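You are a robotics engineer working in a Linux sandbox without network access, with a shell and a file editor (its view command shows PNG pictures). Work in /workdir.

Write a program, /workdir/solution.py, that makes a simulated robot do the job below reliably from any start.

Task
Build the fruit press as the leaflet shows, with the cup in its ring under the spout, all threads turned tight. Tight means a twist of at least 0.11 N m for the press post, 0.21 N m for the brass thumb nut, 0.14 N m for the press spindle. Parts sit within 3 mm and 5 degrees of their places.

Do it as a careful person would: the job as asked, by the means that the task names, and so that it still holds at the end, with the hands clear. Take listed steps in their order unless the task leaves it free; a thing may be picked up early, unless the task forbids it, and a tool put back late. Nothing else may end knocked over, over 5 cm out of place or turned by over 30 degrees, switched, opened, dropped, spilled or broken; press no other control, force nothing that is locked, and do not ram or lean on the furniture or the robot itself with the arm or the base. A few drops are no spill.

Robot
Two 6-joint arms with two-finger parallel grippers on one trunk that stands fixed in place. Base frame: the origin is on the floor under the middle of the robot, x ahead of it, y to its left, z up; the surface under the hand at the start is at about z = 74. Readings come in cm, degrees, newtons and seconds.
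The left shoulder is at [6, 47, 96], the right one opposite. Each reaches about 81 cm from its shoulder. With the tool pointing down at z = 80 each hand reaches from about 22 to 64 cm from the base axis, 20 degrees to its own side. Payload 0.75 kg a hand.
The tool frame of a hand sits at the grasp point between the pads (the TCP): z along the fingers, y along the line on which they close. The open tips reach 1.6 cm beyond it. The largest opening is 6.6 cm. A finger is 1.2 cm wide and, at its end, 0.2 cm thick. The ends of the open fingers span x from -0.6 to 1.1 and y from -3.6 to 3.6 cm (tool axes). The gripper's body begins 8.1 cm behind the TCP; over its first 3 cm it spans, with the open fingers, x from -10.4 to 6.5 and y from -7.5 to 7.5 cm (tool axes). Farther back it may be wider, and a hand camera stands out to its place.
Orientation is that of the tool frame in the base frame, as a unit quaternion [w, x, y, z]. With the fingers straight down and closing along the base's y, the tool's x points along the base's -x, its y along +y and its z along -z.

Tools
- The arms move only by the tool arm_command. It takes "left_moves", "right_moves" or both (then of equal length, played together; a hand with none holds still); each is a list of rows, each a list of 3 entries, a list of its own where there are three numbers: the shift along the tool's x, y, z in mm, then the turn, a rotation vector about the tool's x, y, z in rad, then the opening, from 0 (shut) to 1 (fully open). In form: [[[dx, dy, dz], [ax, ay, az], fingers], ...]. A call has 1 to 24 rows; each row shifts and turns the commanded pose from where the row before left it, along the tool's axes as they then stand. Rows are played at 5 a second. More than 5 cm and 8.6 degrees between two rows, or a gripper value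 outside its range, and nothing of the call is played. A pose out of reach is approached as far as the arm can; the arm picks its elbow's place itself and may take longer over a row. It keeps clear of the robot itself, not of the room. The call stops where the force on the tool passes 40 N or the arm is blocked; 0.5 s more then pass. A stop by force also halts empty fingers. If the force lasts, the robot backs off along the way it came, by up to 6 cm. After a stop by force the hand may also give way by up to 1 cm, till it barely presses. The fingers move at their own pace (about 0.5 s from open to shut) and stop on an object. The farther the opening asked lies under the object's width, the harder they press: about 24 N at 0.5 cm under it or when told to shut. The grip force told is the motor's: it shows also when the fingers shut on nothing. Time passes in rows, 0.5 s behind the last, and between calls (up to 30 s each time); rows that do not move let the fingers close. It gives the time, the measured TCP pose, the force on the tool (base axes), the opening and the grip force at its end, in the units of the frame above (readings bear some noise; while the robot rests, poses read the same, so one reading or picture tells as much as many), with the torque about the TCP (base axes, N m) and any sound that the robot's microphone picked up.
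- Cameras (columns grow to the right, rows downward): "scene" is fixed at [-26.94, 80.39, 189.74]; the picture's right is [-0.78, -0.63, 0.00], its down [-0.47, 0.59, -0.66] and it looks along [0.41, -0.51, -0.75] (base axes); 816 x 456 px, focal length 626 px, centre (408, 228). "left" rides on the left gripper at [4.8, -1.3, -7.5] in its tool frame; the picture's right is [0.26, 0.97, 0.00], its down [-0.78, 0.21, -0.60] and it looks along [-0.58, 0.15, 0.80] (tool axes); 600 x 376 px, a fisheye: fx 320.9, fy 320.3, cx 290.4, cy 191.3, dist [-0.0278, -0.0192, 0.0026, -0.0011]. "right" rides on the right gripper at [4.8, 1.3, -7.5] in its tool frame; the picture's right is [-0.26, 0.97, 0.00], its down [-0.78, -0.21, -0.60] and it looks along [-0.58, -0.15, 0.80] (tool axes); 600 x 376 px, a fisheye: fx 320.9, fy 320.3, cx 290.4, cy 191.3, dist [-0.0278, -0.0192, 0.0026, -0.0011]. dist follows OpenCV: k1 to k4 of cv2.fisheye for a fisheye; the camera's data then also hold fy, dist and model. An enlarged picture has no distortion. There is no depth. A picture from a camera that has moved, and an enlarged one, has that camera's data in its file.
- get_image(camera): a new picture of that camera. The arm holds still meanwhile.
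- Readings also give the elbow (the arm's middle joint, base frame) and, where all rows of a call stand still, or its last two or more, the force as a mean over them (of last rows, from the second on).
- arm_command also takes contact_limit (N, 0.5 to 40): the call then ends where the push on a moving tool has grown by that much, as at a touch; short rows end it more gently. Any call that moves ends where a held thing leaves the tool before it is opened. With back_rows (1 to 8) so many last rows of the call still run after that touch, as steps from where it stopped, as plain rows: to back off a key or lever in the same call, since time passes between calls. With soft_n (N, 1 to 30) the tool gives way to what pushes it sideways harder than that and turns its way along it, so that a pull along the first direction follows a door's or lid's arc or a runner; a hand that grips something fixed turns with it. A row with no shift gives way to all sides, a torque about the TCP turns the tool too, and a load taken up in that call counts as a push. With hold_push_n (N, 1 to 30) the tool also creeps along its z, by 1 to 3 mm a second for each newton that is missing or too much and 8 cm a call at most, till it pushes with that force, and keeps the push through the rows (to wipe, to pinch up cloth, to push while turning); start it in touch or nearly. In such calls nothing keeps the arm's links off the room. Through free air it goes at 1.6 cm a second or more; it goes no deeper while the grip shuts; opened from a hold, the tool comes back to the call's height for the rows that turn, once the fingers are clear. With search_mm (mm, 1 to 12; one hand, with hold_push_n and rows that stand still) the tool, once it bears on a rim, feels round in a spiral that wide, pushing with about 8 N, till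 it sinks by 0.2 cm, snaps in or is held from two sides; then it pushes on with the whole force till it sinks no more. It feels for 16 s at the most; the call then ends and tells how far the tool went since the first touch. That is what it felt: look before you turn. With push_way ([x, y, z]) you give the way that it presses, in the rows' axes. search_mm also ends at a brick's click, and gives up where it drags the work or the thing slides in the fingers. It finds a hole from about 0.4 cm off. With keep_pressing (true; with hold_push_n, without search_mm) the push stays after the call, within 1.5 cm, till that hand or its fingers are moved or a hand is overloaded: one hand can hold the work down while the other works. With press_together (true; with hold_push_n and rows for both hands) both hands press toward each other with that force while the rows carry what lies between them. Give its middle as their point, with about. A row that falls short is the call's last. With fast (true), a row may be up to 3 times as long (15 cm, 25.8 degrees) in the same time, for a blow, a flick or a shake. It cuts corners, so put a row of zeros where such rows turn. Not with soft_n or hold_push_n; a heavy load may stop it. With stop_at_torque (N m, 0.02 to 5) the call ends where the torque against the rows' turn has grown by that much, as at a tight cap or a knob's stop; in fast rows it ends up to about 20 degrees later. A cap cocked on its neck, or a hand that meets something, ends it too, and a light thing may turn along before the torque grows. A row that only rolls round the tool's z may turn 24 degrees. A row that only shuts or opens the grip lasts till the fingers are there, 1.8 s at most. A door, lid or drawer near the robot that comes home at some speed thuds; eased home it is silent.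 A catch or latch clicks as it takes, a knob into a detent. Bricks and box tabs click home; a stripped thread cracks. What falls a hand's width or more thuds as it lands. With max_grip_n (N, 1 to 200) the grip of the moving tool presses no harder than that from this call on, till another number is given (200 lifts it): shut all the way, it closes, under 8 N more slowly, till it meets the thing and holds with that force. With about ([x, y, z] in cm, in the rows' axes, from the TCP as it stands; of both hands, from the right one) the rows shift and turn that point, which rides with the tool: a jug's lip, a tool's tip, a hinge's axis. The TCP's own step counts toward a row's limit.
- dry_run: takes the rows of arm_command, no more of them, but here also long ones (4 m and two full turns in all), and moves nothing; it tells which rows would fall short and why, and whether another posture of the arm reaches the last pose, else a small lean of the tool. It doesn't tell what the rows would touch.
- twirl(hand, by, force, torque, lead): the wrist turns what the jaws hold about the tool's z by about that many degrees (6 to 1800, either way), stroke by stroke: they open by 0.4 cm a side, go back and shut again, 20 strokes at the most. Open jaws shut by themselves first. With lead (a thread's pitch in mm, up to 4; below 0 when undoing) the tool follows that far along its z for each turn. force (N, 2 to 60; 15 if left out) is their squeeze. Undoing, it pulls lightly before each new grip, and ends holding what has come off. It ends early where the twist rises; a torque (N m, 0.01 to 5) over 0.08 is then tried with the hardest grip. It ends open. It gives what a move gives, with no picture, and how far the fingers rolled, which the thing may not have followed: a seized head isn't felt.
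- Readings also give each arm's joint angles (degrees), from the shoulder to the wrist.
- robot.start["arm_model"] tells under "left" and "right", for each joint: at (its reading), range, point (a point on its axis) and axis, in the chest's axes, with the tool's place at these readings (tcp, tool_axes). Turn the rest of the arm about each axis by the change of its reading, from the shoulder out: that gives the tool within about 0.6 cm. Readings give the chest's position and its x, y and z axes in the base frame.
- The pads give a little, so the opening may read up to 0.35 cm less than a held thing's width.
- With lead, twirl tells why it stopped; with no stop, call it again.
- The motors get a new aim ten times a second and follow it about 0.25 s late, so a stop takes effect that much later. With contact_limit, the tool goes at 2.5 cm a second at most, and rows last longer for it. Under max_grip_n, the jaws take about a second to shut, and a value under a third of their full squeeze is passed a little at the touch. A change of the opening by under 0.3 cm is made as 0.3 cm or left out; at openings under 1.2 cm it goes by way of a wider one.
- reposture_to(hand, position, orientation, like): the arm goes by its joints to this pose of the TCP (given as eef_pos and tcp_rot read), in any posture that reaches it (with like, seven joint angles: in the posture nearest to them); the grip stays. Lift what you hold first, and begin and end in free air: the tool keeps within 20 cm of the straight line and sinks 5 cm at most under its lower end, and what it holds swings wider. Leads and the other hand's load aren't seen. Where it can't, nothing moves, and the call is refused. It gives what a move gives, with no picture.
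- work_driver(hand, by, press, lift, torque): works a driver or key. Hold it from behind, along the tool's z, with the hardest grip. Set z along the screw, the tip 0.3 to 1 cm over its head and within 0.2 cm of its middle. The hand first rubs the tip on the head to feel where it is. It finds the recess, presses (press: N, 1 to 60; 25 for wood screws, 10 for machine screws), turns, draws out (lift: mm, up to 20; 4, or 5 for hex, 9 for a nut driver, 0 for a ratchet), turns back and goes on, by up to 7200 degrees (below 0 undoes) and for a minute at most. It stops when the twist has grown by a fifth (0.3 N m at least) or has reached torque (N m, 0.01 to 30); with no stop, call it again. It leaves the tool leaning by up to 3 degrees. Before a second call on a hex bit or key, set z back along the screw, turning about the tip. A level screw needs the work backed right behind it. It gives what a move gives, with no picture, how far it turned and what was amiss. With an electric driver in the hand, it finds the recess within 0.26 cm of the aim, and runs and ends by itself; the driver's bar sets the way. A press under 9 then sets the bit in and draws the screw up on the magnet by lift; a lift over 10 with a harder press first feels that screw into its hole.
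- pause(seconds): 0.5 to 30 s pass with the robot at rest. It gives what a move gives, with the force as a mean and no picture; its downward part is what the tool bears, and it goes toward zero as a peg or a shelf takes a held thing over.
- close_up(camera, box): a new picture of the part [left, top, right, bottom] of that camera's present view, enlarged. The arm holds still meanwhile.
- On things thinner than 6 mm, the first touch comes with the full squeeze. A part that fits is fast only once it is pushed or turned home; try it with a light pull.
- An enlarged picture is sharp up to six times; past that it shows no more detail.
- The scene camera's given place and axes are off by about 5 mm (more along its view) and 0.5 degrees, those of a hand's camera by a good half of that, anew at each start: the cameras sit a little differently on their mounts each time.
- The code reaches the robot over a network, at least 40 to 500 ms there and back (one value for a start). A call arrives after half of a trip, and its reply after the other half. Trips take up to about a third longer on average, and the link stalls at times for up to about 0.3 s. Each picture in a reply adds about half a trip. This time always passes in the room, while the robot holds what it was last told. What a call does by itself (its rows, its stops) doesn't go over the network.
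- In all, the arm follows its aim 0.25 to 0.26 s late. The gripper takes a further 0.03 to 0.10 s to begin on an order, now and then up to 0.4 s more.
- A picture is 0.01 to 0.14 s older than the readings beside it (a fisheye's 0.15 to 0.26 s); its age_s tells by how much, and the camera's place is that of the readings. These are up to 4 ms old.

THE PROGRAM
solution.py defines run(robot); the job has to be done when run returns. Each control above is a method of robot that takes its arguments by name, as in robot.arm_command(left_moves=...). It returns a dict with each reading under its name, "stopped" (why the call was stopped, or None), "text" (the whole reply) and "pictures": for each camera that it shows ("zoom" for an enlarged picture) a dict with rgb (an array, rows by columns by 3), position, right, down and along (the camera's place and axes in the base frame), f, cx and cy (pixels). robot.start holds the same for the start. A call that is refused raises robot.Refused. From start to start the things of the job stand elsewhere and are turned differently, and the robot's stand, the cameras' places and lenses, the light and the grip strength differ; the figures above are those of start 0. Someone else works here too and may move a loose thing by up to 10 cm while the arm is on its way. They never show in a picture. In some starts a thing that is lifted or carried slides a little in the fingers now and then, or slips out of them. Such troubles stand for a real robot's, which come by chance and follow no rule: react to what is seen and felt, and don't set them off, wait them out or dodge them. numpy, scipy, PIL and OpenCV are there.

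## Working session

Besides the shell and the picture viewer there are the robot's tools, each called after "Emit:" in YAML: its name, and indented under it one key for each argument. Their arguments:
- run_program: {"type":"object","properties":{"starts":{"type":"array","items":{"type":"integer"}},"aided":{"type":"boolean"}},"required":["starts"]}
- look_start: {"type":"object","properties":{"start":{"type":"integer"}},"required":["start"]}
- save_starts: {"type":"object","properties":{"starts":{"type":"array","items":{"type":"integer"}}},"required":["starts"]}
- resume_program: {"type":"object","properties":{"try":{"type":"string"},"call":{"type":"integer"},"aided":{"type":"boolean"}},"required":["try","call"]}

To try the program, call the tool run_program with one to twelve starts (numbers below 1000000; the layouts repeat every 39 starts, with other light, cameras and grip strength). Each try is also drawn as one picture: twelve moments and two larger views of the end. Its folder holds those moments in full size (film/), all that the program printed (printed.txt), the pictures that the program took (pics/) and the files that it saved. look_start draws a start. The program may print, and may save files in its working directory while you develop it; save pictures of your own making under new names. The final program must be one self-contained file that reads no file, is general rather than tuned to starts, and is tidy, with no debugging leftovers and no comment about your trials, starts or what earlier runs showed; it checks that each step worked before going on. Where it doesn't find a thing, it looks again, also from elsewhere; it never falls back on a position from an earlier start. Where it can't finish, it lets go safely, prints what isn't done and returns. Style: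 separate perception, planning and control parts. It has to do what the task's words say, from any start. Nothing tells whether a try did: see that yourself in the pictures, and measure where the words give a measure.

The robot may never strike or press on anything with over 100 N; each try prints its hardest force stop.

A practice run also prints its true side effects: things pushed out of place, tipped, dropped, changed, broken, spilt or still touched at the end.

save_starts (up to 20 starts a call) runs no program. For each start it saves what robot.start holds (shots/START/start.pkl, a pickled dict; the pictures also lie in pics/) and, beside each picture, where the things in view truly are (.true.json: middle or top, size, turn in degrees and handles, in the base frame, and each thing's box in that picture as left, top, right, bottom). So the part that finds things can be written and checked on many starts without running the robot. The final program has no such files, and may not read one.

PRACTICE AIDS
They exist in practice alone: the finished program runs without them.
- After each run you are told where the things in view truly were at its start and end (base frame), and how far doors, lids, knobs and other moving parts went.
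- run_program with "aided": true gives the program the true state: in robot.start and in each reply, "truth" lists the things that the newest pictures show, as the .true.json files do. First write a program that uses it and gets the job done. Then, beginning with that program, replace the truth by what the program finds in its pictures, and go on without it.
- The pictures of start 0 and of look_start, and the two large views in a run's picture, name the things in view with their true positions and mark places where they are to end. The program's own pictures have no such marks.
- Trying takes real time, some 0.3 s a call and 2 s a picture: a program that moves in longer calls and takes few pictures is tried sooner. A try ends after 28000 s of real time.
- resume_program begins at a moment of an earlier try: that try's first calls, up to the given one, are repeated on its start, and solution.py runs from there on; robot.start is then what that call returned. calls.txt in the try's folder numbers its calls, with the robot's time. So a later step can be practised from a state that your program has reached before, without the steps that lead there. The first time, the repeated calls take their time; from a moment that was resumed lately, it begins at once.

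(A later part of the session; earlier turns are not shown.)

View /tmp/m.png

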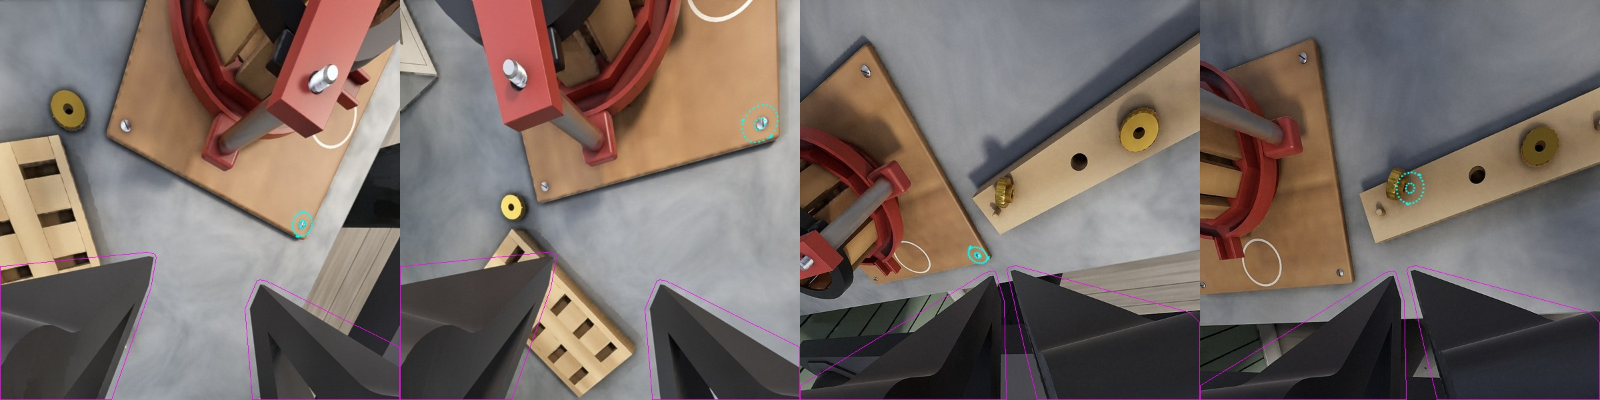

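```bash
cd /workdir; wc -l src/*
```

```text
   185 src/a_geometry.py
   121 src/b_robot.py
   430 src/c_parts.py
   312 src/d_vision.py
   351 src/e_scene.py
   394 src/f_planning.py
   240 src/g_control.py
   590 src/h_job.py
  2623 total
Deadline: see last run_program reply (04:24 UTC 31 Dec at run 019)
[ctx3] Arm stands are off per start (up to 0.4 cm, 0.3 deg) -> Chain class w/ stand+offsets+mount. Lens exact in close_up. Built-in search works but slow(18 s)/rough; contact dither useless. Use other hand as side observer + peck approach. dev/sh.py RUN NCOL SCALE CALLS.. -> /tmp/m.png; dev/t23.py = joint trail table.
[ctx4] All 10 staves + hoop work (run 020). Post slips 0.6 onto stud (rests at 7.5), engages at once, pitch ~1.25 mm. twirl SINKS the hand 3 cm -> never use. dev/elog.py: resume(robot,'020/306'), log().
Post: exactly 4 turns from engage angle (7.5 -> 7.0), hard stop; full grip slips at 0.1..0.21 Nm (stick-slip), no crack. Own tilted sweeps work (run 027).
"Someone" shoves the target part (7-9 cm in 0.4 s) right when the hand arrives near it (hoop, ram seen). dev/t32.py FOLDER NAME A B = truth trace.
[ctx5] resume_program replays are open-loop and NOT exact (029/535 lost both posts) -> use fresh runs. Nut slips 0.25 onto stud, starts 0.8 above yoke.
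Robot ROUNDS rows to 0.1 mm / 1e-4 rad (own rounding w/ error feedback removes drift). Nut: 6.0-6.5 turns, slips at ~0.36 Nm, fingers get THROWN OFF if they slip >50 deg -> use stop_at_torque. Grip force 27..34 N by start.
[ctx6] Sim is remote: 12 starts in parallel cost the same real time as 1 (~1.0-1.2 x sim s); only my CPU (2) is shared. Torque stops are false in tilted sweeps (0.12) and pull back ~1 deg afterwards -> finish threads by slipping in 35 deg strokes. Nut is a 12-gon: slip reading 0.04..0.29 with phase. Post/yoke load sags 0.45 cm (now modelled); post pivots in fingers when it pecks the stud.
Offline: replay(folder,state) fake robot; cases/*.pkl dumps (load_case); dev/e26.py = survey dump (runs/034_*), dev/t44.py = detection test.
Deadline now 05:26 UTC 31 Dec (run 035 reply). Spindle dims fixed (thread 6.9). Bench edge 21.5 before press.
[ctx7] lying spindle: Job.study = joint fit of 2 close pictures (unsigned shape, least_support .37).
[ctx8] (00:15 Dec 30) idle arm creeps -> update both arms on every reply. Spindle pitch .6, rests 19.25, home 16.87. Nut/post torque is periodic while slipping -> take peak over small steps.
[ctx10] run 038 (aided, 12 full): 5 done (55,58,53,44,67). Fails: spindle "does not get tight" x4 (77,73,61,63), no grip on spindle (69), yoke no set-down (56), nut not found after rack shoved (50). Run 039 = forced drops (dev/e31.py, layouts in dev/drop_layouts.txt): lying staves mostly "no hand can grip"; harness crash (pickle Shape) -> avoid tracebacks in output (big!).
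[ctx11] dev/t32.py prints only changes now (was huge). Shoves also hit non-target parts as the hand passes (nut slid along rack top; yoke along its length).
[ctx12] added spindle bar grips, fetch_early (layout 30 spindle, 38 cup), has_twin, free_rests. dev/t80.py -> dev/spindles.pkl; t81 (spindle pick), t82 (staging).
```

```bash
cd /workdir; cat src/h_job.py
```

```text
# ======================================================================================================================
# The job
# ======================================================================================================================

SHORT_STROKE, FIRM_TWIST, CRANK_PUSH, ARM_FRICTION = 35, 0.24, 8.0, 10.0

# Rounds of the first look: where, from the press, each hand's camera looks on its own side, and where the scene's.
SURVEYS = [(((-12, 10), (14, 12), (14, 38), (-8, 46), (-6, 28)), ((28, -25),)),
           (((-14, 22), (4, 18), (22, 26), (6, 52), (-14, 56)), ((0, -42), (0, -10), (0, 22), (0, 50), (28, 10)))]


class Job:
    def __init__(self, robot):
        start = robot.start
        self.robot = robot
        self.calibration = Calibration({hand: inv(tool_reading(start, hand)) @ Picture(start["pictures"][hand]).stated for hand in SIDES})
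        self.arms = {}
        self.arms.update({hand: Arm(robot, chain, self.arms) for hand, chain in self.calibration.chains.items()})
        self.world = World(self.calibration)
        self.eyes = Eyes(robot, self.world, self.arms)

    def other(self, arm):
        return self.arms[other_hand(arm.hand)]

    @property
    def holder(self):
        return next((arm for arm in self.arms.values() if arm.load), None)

    def space(self, arm, opening=None, without=()):
        """The room that an arm has as things stand."""
        other, load = self.other(arm), arm.load and placed(arm.in_tool, arm.load.shape.solids)
        solids = self.world.obstacles(without) + other.solids + other.load_solids
        return Space(arm.chain, solids, max(arm.width, arm.opening) if opening is None else opening, load)

    def make_room(self, arm, postures):
        """Parks the other arm if it is in the way of some postures."""
        other = self.other(arm)
        if not other.load and Space(arm.chain, other.solids).clearance(postures).min() < 3:
            self.park(other)

    def route(self, arm, joints, margin):
        """A free way to a posture, if possible one that keeps the load upright; or None."""
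        space = self.space(arm)
        path = space.route(arm.joints, joints, margin, arm.in_tool[:3, 2]) if arm.load else None
        return space.route(arm.joints, joints, margin) if path is None else path

    def go(self, arm, joints, margin=2.5):
        """Takes an arm to a posture on a free way."""
        if np.isnan(joints).any():
            raise Stuck(f"the place is out of the {arm.hand} arm's reach")
        if np.abs(joints - arm.joints).max() < 0.01:
            return
        if not arm.in_step:
            arm.get_in_step()
        self.make_room(arm, joints[None])
        path = self.route(arm, joints, margin)
        if path is None and np.abs(joints - parking(arm.hand)).max() > 5:
            self.park(self.other(arm))
            path = self.route(arm, joints, margin)
        if path is None:
            raise Stuck(f"no free way for the {arm.hand} arm")
        if not arm.follow(path, 0.8 if arm.load else 1.0):
            raise Stuck(f"the {arm.hand} arm was stopped on its way")

    def park(self, arm):
        if np.abs(arm.joints - parking(arm.hand)).max() > 5:
            self.go(arm, parking(arm.hand))
            arm.get_in_step()

    def wake(self):
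        """Brings both hands over the bench; one that starts by the wall or beyond it first climbs clear of it."""
        sure = self.eyes.overview(self.robot.start)
        for arm in self.arms.values():
            aside = arm.tool[1, 3] - self.world.press[1, 3]
            if aside > 45:
                if aside < 72 and arm.tool[2, 3] < WALL_TOP - 2:
                    arm.follow(np.linspace(arm.joints, arm.joints + [20, 0, 0, 0, 0, 0], 9), 0.5)
                arm.follow(way_up(arm.chain, arm.joints, WALL_TOP + 9), 0.5)
                arm.follow(np.linspace(arm.joints, np.where([1, 0, 0, 0, 0, 1], parking(arm.hand), arm.joints), 30))
            arm.follow(np.linspace(arm.joints, parking(arm.hand), 30))
            arm.get_in_step()
        if not sure:
            self.eyes.overview(self.robot.get_image(camera="scene"))

    def calibrate(self, arm):
        """Looks at the press from postures that differ as much as they can."""
        hand, calibration = arm.hand, self.calibration
        tried = [arm.joints]
        while len(tried) < 15:
            count = sum(sighting.hand == hand for sighting in calibration.sightings)
            if count >= 7:
                return
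            margin = 5.0 if count < 2 else 3.0
            postures, far = viewpoints(self.space(arm), moved(calibration.press, (-2, 0, 5)), (26, 32, 40), margin)
            novelty = norm((postures[:, None] - tried) * [2, 1.5, 1, 0.7, 1, 0.5], axis=2).min(1)
            downward = -arm.chain.tool(postures)[:, 2, 2]
            merit = np.minimum(novelty, 40 + 30 * count) - far - 0.12 * np.abs(postures - arm.joints).max(1)
            tried.append(postures[(merit + 100 * downward / (1 + count)).argmax()])
            self.go(arm, tried[-1], margin)
            self.eyes.sight_press(hand)
        raise Stuck(f"the {hand} camera does not find the press")

    def look_at(self, arm, target, distances, avoid=()):
        """Moves a camera to look down at a point, if it can from a place that differs from those to avoid."""
        postures, far = viewpoints(self.space(arm), target, distances)
        if len(postures):
            tools = arm.chain.tool(postures)
            merit = -150 * tools[:, 2, 2] - far - 0.15 * np.abs(postures - arm.joints).max(1)
            for place in avoid:
                merit -= 6 * (15 - norm((tools @ arm.chain.mount)[:, :3, 3] - place, axis=1)).clip(0)
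            self.go(arm, postures[merit.argmax()])
        return len(postures) > 0

    def survey(self):
        """Calibrates both arms and finds all parts; for those that do not show at once, it looks from other places."""
        world, pictures = self.world, []
        for arm in self.arms.values():
            self.calibrate(arm)
            self.park(arm)
        self.eyes.align_scene()
        for spots, overlooked in SURVEYS:
            for arm in self.arms.values():
                for x, y in spots:
                    if self.look_at(arm, moved(world.press, (x, y * SIDES[arm.hand], 2)), (40, 46)):
                        pictures.append(self.eyes.scan(arm.hand))
                self.park(arm)
            pictures += [self.eyes.overlook(moved(world.press, (x, y, 0)), 20) for x, y in overlooked]
            for part in world.loose:
                if part.pose is None:
                    world.put(part, self.eyes.search(part, pictures))
            unseen = [part for part in world.loose if part.pose is None and part is not world.leaflet]
            self.pictures = pictures
            if not unseen:
                world.surveyed = True
                return
        raise Stuck(f"the {unseen[0].name} is not found")

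    def lost(self, part, sign):
        """Takes note that a part is not where it was thought to be, and gives the trouble to raise."""
        self.world.lose(part, part.pose)
        return Stuck(f"the {part.name} has to be found again: {sign}")

    def find(self, part, target):
        """Looks for a missing part from several places: first about where it was last seen, then all over the bench."""
        world, near, pictures = self.world, moved(part.last_seen, part.shape.middle), []
        guesses = [frame for frame in (part.last_seen, part.taken_at, world.press @ target.seats[0], world.press @ target.home)
                   if frame is not None and norm(frame[:2, 3] - near[:2]) < 8]
        all_over = [moved(world.press, (x, y * side, 0)) for side in (1, -1) for x, y in SURVEYS[0][0]]
        for spots, about in (([near] * 2, near), ([near], near), (all_over, None)):
            for x, y, _ in spots:
                spot = np.array([x, y, TABLE + 2])
                arm = min(self.arms.values(), key=lambda arm: norm(arm.chain.stand[:3, 3] - spot))
                if self.look_at(arm, spot, (36, 42), [picture.camera[:3, 3] for picture in pictures]):
                    pictures.append(self.eyes.scan(arm.hand))
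            seen = self.eyes.search(part, pictures, about, guesses) if pictures else None
            if seen is not None:
                part.last_seen = None
                world.settle(part, seen, target)
                return
        raise Stuck(f"the {part.name} is not found")

    def study(self, part):
        """If a part lies on its side, measures that from two places close by, as it may lean on something."""
        if lean_of(part.pose) < 20:
            return
        middle, pictures = moved(part.pose, part.shape.middle), []
        arm = min(self.arms.values(), key=lambda arm: norm(arm.chain.stand[:3, 3] - middle))
        for _ in range(2):
            if self.look_at(arm, middle, (17, 20, 24), [picture.camera[:3, 3] for picture in pictures]):
                pictures.append(self.eyes.photograph(arm.hand, moved(part.pose, part.shape.corners), 0.1, [part]))
        for shifts, degrees in ((0.7, 7), (0.3, 4)):
            seen = self.eyes.measure(part, pictures, part.pose, [spread_about(part.pose, pose(middle), shifts, degrees)])
            if seen is None:
                raise self.lost(part, "it no longer lies where it did")
            part.pose = seen

    def close_on(self, arm, part, frame, grip):
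        """From a little way back, shuts the fingers on a part that has some pose. Tells whether they hold it."""
        goal = frame @ grip.tool
        arm.line(goal @ shift(z=-1.8), 0.5)
        arm.approach(goal, -1.2 * goal[:3, 2], [(PAD_MIDDLE, 0, 1.0)], 0.2, 4)
        if arm.stopped:
            return False
        error = to_twist(inv(goal) @ arm.tool)
        arm.open_to(0)
        note("closed", part.name, width=arm.width, wanted=grip.width, error=error * [1, 1, 1, 57, 57, 57], grip=self.robot.last[arm.hand + "_gripper_force"])
        if not -0.45 < arm.width - grip.width < 0.25:
            return False
        arm.load, arm.load_width, arm.in_tool = part, arm.width, inv(grip.tool @ from_twist(error * [1, 0, 1, 0, 1, 0]))
        return True

    def let_go(self, arm):
        arm.load = None
        if not arm.opening:
            arm.open_to(opening_for(arm.width + 0.1, RELEASE_GAP))
        arm.withdraw(2, 0.25)
        arm.withdraw(3, 0.5)

    def lift(self, arm, way):
        """Lifts a load out of its seat. Tells whether it came; one that binds is eased and then pulled straight up."""
        start = arm.tool
        for attempt in range(3):
            if attempt:
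                arm.relax()
                arm.push((PAD_MIDDLE, 0, 1.0), (2 + 3 * attempt) * UP, arm.joints)
            arm.line(pose(way) @ start, 0.3, free=False)
            note("lifted", rise=(arm.tool - start)[:3, 3], force=arm.force)
            if (arm.tool - start)[2, 3] > way[2] - 1.2:
                return True
        arm.line(start, 0.3, free=False)
        return False

    def pick_up(self, parts, target):
        """Takes one of some like parts. Gives the arm that holds it."""
        world = self.world
        self.study(parts[0])
        cost, hand, part, variant, grip, gap = plan_pick(world, parts, target)
        if not np.isfinite(cost):
            raise Stuck(f"no hand can grip the {part.name}")
        note("pick", part.name, hand, cost=cost, gap=gap, width=grip.width, at=moved(grip.tool, (PAD_MIDDLE, 0, 1)), tilt=180 - lean_of(part.pose @ variant @ grip.tool))
        arm = self.arms[hand]
        arm.opening = opening_for(grip.width, gap)
        self.go(arm, arm.chain.joints_for(part.pose @ variant @ grip.tool @ shift(z=-5)))
        if not self.eyes.locate(hand, part):
            raise self.lost(part, "it is no longer where it was")
        if not self.close_on(arm, part, part.pose @ variant, grip):
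            raise self.lost(part, "the fingers missed it")
        part.taken_at, in_press = part.pose, inv(world.press) @ part.pose
        world.take_out(part, None)
        by_seat = norm((in_press - target.seats[0])[:3, 3]) < 2.5
        if not self.lift(arm, world.press[:3, :3] @ target.way_out(in_press) if by_seat else LIFT * UP):
            part.pose = arm.load_pose
            self.let_go(arm)
            raise Stuck(f"the {part.name} binds in its seat")
        return arm

    def hand_over(self, giver, target):
        """Passes a load to the other hand. Tells whether that worked."""
        taker, part, world = self.other(giver), giver.load, self.world
        costs = putting_costs(taker.chain, world.obstacles(), part.shape, part.shape.grips, target.within(world.press)).min((1, 2))
        met = meeting(giver.chain, taker.chain, giver.grip, part.shape, np.where(costs < AWKWARD - 1, costs, np.inf), world.obstacles())
        if not met:
            return False
        _, posture, grip = met
        note("hand over", part.name, cost=met[0], at=moved(grip.tool, (PAD_MIDDLE, 0, 1)))
        self.go(giver, posture)
        self.eyes.measure_load(giver, [self.eyes.photograph(giver.hand, moved(giver.load_pose, part.shape.corners))])
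        taker.opening = opening_for(grip.width, TAKING_GAP)
        self.go(taker, taker.chain.joints_for(giver.load_pose @ grip.tool @ shift(z=-5)))
        seen = self.eyes.locate_load(taker, giver)
        taken = seen is not None and self.close_on(taker, part, seen, grip)
        self.let_go(giver if taken else taker)
        self.park(giver if taken else taker)
        return taken

    def set_down(self, arm, target=None):
        """Puts a load on a free spot, from where a target can be served if one is given."""
        part = arm.load
        spot = plan_rest(self.world, arm.chain, part, arm.grip, target)
        if spot is None:
            raise Stuck(f"there is no place to set the {part.name} down")
        note("set down", part.name, at=(inv(self.world.press) @ spot)[:3, 3])
        self.go(arm, arm.chain.joints_for(shift(z=LIFT) @ spot @ inv(arm.in_tool)))
        arm.line(shift(z=-0.4) @ spot @ inv(arm.in_tool), 0.25, free=False)
        arm.relax()
        part.pose = pose((*arm.load_pose[:2, 3], spot[2, 3]), spot[:3, :3])
        self.let_go(arm)

    def choose_seat(self, arm, target):
        """The seat at which a hand can best let go of its load, turning the load's frame to suit; or None."""
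        shape, world = arm.load.shape, self.world
        costs = putting_costs(arm.chain, world.obstacles(), shape, [arm.grip], target.within(world.press))[0]
        seat, way = np.unravel_index(costs.argmin(), costs.shape)
        note("seat", target.name, cost=costs.min(), seat=seat)
        if costs.min() > AWKWARD:
            return None
        arm.in_tool = arm.in_tool @ inv(shape.symmetries[way])
        return target.seats[seat]

    def attend(self, arm, joints, frame, shape, avoid=()):
        """Before a hand goes to a posture, brings the other one's camera to watch a part that will then have a pose."""
< truncated lines 282-324 >
...lip(height() - target.mouth - above, 0, 0.8), max(target.mouth - 0.3, (target.mouth + floor) / 2)
        for goal in (target.mouth - 0.75, floor - 0.25, floor - 0.7):
            if goal < target.mouth - 0.7:
                arm.line(tool_at(goal - lag) @ arm.bias, 0.22, free=False)
                note("pushed", goal=goal - floor, lag=lag, at=to_twist(inv(press @ seat) @ arm.load_pose) * [1, 1, 1, 57, 57, 57], force=arm.force)
                if height() > entered or height() < floor + 0.15:
                    break
        if not target.seats[0][2, 3] - 0.35 < height() < min(floor + 0.3, entered):
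            arm.line(tool_at(target.mouth + target.hover[2]), 0.25, free=False)
            return False
        if target.lead_in:
            arm.venture(press @ shift(z=-lag) @ lead @ inv(arm.in_tool) @ arm.bias, 0.35, free=False)
            note("led in", at=to_twist(inv(press @ seat) @ arm.load_pose) * [1, 1, 1, 57, 57, 57], force=arm.force, torque=arm.torque)
        return True

    def slide_in(self, arm, target, seat):
        """Sets a load down short of its seat and slides it there. Tells whether it got there; if not, it is drawn back."""
        press = self.world.press
        goal, back = press @ shift(z=-0.1) @ seat @ inv(arm.in_tool), press[:3, :3] @ (target.hover * [1, 1, 0])
        arm.line(pose(back) @ goal, 0.25, free=False)
        arm.line(pose(back / 3) @ goal, 0.25, free=False)
        off = arm.approach(goal, back / 3, [arm.in_tool[:3, 3]], target.play, loose=UP)
        note("slid", at=to_twist(inv(self.world.press @ seat) @ arm.load_pose) * [1, 1, 1, 57, 57, 57], force=arm.force)
        if off > 0.2:
            arm.line(pose(back) @ goal, 0.25, free=False)
        return off <= 0.2

    def inspect(self, arm, part, doubt):
        """Measures a part that this hand has let go of in the press, and checks that it sits in its place."""
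        world, target = self.world, part.target
        for attempt in range(2):
            self.attend(arm, arm.joints, part.pose, part.shape, [self.other(arm).eye] * attempt)
            pictures = self.look_at_seat(part.shape, part.pose)
            seen = self.eyes.measure(part, pictures, world.press @ part.seat, [doubt, 9 * doubt])
            if seen is not None:
                note("placed", part.name, off=to_twist(inv(world.press @ part.seat) @ seen) * [1, 1, 1, 57, 57, 57], at=(inv(world.press) @ seen)[:3, 3], yaw=yaw_of(inv(world.press) @ seen))
            if seen is not None and (attempt or target.holds(part.shape, inv(world.press) @ seen)):
                world.settle(part, seen, target)
                if not part.target:
                    raise Stuck(f"the {part.name} does not sit in its place")
                return
        raise self.lost(part, "it is not seen in its place")

    def fit_part(self, shape, target):
        """Brings a part of some shape into its seat."""
        eyes = []
        for attempt in range(8):
            arm = self.holder or self.pick_up(self.world.supply(shape), target)
            part, seat = arm.load, self.choose_seat(arm, target)
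            if seat is None or len(eyes) == 4:
                if len(eyes) == 4 or not self.hand_over(arm, target):
                    self.set_down(arm, target)
                eyes = []
            elif self.aim(arm, target, seat, eyes[attempt % 2:]) and (self.slide_in if target.hover[0] else self.put_in)(arm, target, seat):
                arm.relax()
                yaw = yaw_of(inv(self.world.press) @ arm.load_pose)
                self.world.build_in(part, standing(*seat[:3, 3], yaw) if target.thread else target.home, target)
                self.let_go(arm)
                self.inspect(arm, part, spread([0.1, 0.1, 0.3], [2, 2, 3]))
                return
            else:
                eyes.append(self.other(arm).eye)
        raise Stuck(f"the {target.name} does not go in")

    def stroke(self, arm, sweep, part, degrees, steps=1, **options):
        """Grips a part, turns it by up to some degrees, and swings back open.

        Gives the turn, and the greatest twist at the ends of the steps in which it was made."""
        thread, bearings = part.target.thread, sweep.bearings[:1 + round(degrees / 5)]
        frames = self.world.press @ part.seat @ shift(z=thread.pitch * (bearings - bearings[0]) / 360)
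        tools, twists = sweep.tools(frames, bearings), []
        arm.open_to(0)
        if not -0.45 < arm.width - thread.hold.width < 0.25:
            raise self.lost(part, "the fingers that were to turn it missed it")
        for piece in np.array_split(tools[1:], min(steps, len(tools) - 1)):
            through = arm.trace(piece, 1.3 if degrees > SHORT_STROKE else 0.7, free=False, **options)
            twists.append(arm.torque[2])
            if not through:
                break
        reached = gap_between(tools, arm.tool)[1].argmin()
        note("stroke", turned=bearings[0] - bearings[reached], width=arm.width, twist=np.array(twists), off=to_twist(inv(tools[reached]) @ arm.tool)[:3], true=tr(self.robot, 'press post' if thread is POST_THREAD else 'brass thumb nut'))
        arm.opening = opening_for(thread.hold.width, SWEEP_GAP)
        if not through or steps > 1:
            arm.open_to(arm.opening)
        if not through:
            arm.get_in_step()
        arm.trace(sweep.tools(frames[reached], bearings[reached::-1]), 1.3)
        return bearings[0] - bearings[reached], max(twists)

    def screw_home(self, part, target):
        """Turns a post or a nut, which sits on its thread, down till it is tight.

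        Long strokes take it most of the way. In short ones the fingers, which hold more than the twist that is asked
        for, slip on it without being thrown off. The last stroke goes in steps, to read the twist."""
        thread, world, home = target.thread, self.world, target.home
        ends = [world.press @ target.seats[0], world.press @ home]
        sweeps = [plan_sweep(arm.chain, world.obstacles([part]), ends, thread.hold) for arm in self.arms.values()]
        if not any(sweeps):
            raise Stuck(f"no hand can turn the {target.name}")
        sweep = max(sweep for sweep in sweeps if sweep)
        arm = self.arms[sweep.hand]
        note("sweep", sweep.hand, tilt=sweep.tilt, span=np.ptp(sweep.bearings))

        def seat_with(left):
            return home @ shift(z=thread.pitch * left / 360)

        for attempt in range(4):
            left = np.clip(360 * (part.seat[2, 3] - home[2, 3]) / thread.pitch, 0, 360 * thread.turns)
            long_strokes = attempt < 2 and left > 450
            self.make_room(arm, arm.chain.joints_for(sweep.tools(ends[0], sweep.bearings)))
            arm.opening = opening_for(thread.hold.width, SWEEP_GAP)
            world.build_in(part, seat_with(left), target)
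            first = sweep.tools(part.pose, sweep.bearings[0])
            self.go(arm, arm.chain.joints_for(first @ shift(z=-2)))
            arm.line(first, 0.4)
            due, twists = left - 240 if long_strokes else min(1.3 * left + 120, 700), [0, 0]
            while due > 20 and min(twists[-2:]) < FIRM_TWIST:
                if long_strokes:
                    turned, twist = self.stroke(arm, sweep, part, due, stop_at_torque=0.27)
                    due = due if turned > min(due, np.ptp(sweep.bearings)) - 30 else 0
                else:
                    turned, twist = self.stroke(arm, sweep, part, SHORT_STROKE)
                due, left, twists = due - max(turned, 20), max(0, left - turned), twists + [twist]
                world.build_in(part, seat_with(left), target)
            twist = 0 if long_strokes else self.stroke(arm, sweep, part, SHORT_STROKE, 7)[1]
            self.let_go(arm)
            self.inspect(arm, part, spread([0.03, 0.03, 0.3], [0.2, 0.2, 2]))
            if part.seat[2, 3] - home[2, 3] < 0.06 and twist > 1.25 * thread.twist:
                return
        raise Stuck(f"the {target.name} does not get tight")

    def lean_on(self, arm, crank, foot):
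        """Pushes ever harder, square to a bar that has stopped. Tells whether it stands firm.

        The reading of a push holds the joints' friction as far as the push runs along the arm."""
        angle = crank.angle_of(arm.tool, foot)
        for ahead in (-14, 5):
            arm.line(crank.tools(foot, angle + ahead), 0.35, free=False)
        posture, angle = arm.joints, crank.angle_of(arm.tool, foot)
        way, touch = crank.way_at(angle), moved(arm.tool, crank.finger)
        along = abs(way @ turn("z", crank.bearing)[:3, 0])
        for force in np.arange(3, 12 + 8 * along, 2):
            arm.push(crank.finger, force * (way - 0.35 * UP), posture)
            slide = moved(arm.tool, crank.finger) - touch
            firm = norm(slide[:2]) < 0.9 and slide[2] < 0.7
            note("lean", force=force, F=-arm.force @ way, need=CRANK_PUSH + ARM_FRICTION * along, went=slide @ way, slide=slide, read=arm.force, radius=norm((moved(arm.tool, crank.finger) - foot)[:2]))
            if not firm or arm.stopped or -arm.force @ way > CRANK_PUSH + ARM_FRICTION * along:
                break
        arm.relax()
        return firm

    def push_round(self, arm, crank, foot, start, closing):
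        """Makes one stroke of a crank, in small steps if the spindle is closing on the ram. Tells whether it stood firm."""
        step = 10 if closing else 30
        for angle in np.arange(start, crank.span, step):
            goal = min(angle + step, crank.span)
            arm.trace(crank.tools(foot, np.linspace(angle, goal, 4)[1:]), 0.35, free=False)
            reached = crank.angle_of(arm.tool, foot)
            note("push", angle=int(reached), lag=goal - reached, up=(arm.tool - crank.tools(foot, goal))[2, 3], F=-arm.force @ crank.way_at(reached), radius=norm((moved(arm.tool, crank.finger) - foot)[:2]))
            if arm.stopped:
                arm.get_in_step()
            elif goal - reached < (13 if closing else 24) and -arm.force @ crank.way_at(reached) < CRANK_PUSH + ARM_FRICTION:
                continue
            return self.lean_on(arm, crank, foot)
        return False

    def crank_home(self, part, target):
        """Pushes the spindle's bar round, half a turn at a time, till the spindle bears hard on the ram."""
        world, pitch = self.world, target.thread.pitch
        ends = [(world.press @ seat)[:3, 3] for seat in (target.seats[0], target.home)]
        cranks = [plan_crank(arm.chain, world.obstacles([part]), *ends) for arm in self.arms.values()]
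        if not any(cranks):
            raise Stuck(f"no hand can turn the {target.name}")
        crank = max(crank for crank in cranks if crank)
        arm = self.arms[crank.hand]
        note("crank", crank)
        for _ in range(2 * target.thread.turns + 6):
            arm.opening, foot = 0, part.pose[:3, 3]
            start = crank.entry(arm.chain, part.pose)[0]
            bar = start + (crank.first - yaw_of(part.pose) - start) % 180
            self.make_room(arm, arm.chain.joints_for(crank.tools(foot, np.linspace(start, crank.span, 6))))
            self.go(arm, arm.chain.joints_for(crank.HOP @ crank.tools(foot, start)), 1.0)
            arm.line(crank.tools(foot, start), 0.4, free=False)
            firm = self.push_round(arm, crank, foot, start, part.seat[2, 3] < target.home[2, 3] + 0.5)
            reached = crank.angle_of(arm.tool, foot)
            if not arm.in_step:
                arm.get_in_step()
            arm.line(crank.tools(foot, reached - 8), 0.35, free=False)
            arm.line(crank.HOP @ crank.tools(foot, reached - 8), 0.4)
            turned = max(0, reached + crank.AHEAD - bar)
            world.build_in(part, part.seat @ standing(0, 0, -pitch * turned / 360, -turned), target)
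            self.inspect(arm, part, spread([0.05, 0.05, 0.12], [0.7, 0.7, 10]))
            if firm and part.seat[2, 3] < target.home[2, 3] + 0.3:
                arm.opening = FULL_OPENING / 2
                return
        raise Stuck(f"the {target.name} does not get tight")

    def fetch_early(self, part, target):
        """Moves a part from behind the press to the front, if the press would bar the way to it once it is built."""
        world = self.world
        if part in world.missing:
            self.find(part, target)
        if not self.holder and moved(inv(world.press) @ part.pose, part.shape.middle)[0] > 0:
            self.study(part)
            if barred_later(world, part, target):
                self.pick_up([part], target)
        if self.holder:
            self.set_down(self.holder, target)

    def install(self, shape, target):
        """Does one step of the leaflet, or what is left of it."""
        for part in self.world.missing:
            self.find(part, target)
        if not self.world.seated(target):
            self.fit_part(shape, target)
        if target.thread:
            (self.screw_home if target.thread.hold else self.crank_home)(self.world.seated(target), target)

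    def free_hands(self):
        """After some trouble, takes the push off both arms and draws empty hands back from what they are at."""
        for arm in self.arms.values():
            if not arm.in_step:
                arm.get_in_step()
            if not arm.load and (not arm.opening or self.space(arm).clearance(arm.joints[None])[0] < 1):
                arm.relax()
                self.let_go(arm)

    def persist(self, work, *details, attempts=6):
        """Does some work, and after each trouble gets the hands free and takes it up again."""
        for attempt in range(attempts):
            try:
                if attempt:
                    self.free_hands()
                return work(*details)
            except (Stuck, self.robot.Refused) as trouble:
                if isinstance(trouble, Slipped):
                    self.world.lose(trouble.part, trouble.frame)
                if attempt == attempts - 1:
                    raise Stuck(trouble) from trouble
                print(f"Again: {trouble}.")
                note("trouble", trouble)

    def stand_clear(self):
        """Sets down whatever a hand still holds and takes both hands away from the press."""
        for arm in self.arms.values():
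            if arm.load:
                self.set_down(arm)
        for arm in self.arms.values():
            self.park(arm)


def run(robot):
    job, steps = Job(robot), list(STEPS)
    try:
        job.persist(job.wake, attempts=2)
        job.persist(job.survey, attempts=3)
        job.persist(job.fetch_early, job.world.spindle, SPINDLE_TARGET)
        job.persist(job.fetch_early, job.world.cup, CUP_TARGET)
        while steps:
            job.persist(job.install, *steps[0])
            steps.pop(0)
    except Stuck as trouble:
        print(f"Not done, since {trouble}: {', '.join(target.name for _, target in steps)}.")
    try:
        job.persist(job.stand_clear, attempts=3)
    except Stuck as trouble:
        print(f"The hands are not clear of the work, since {trouble}.")
```

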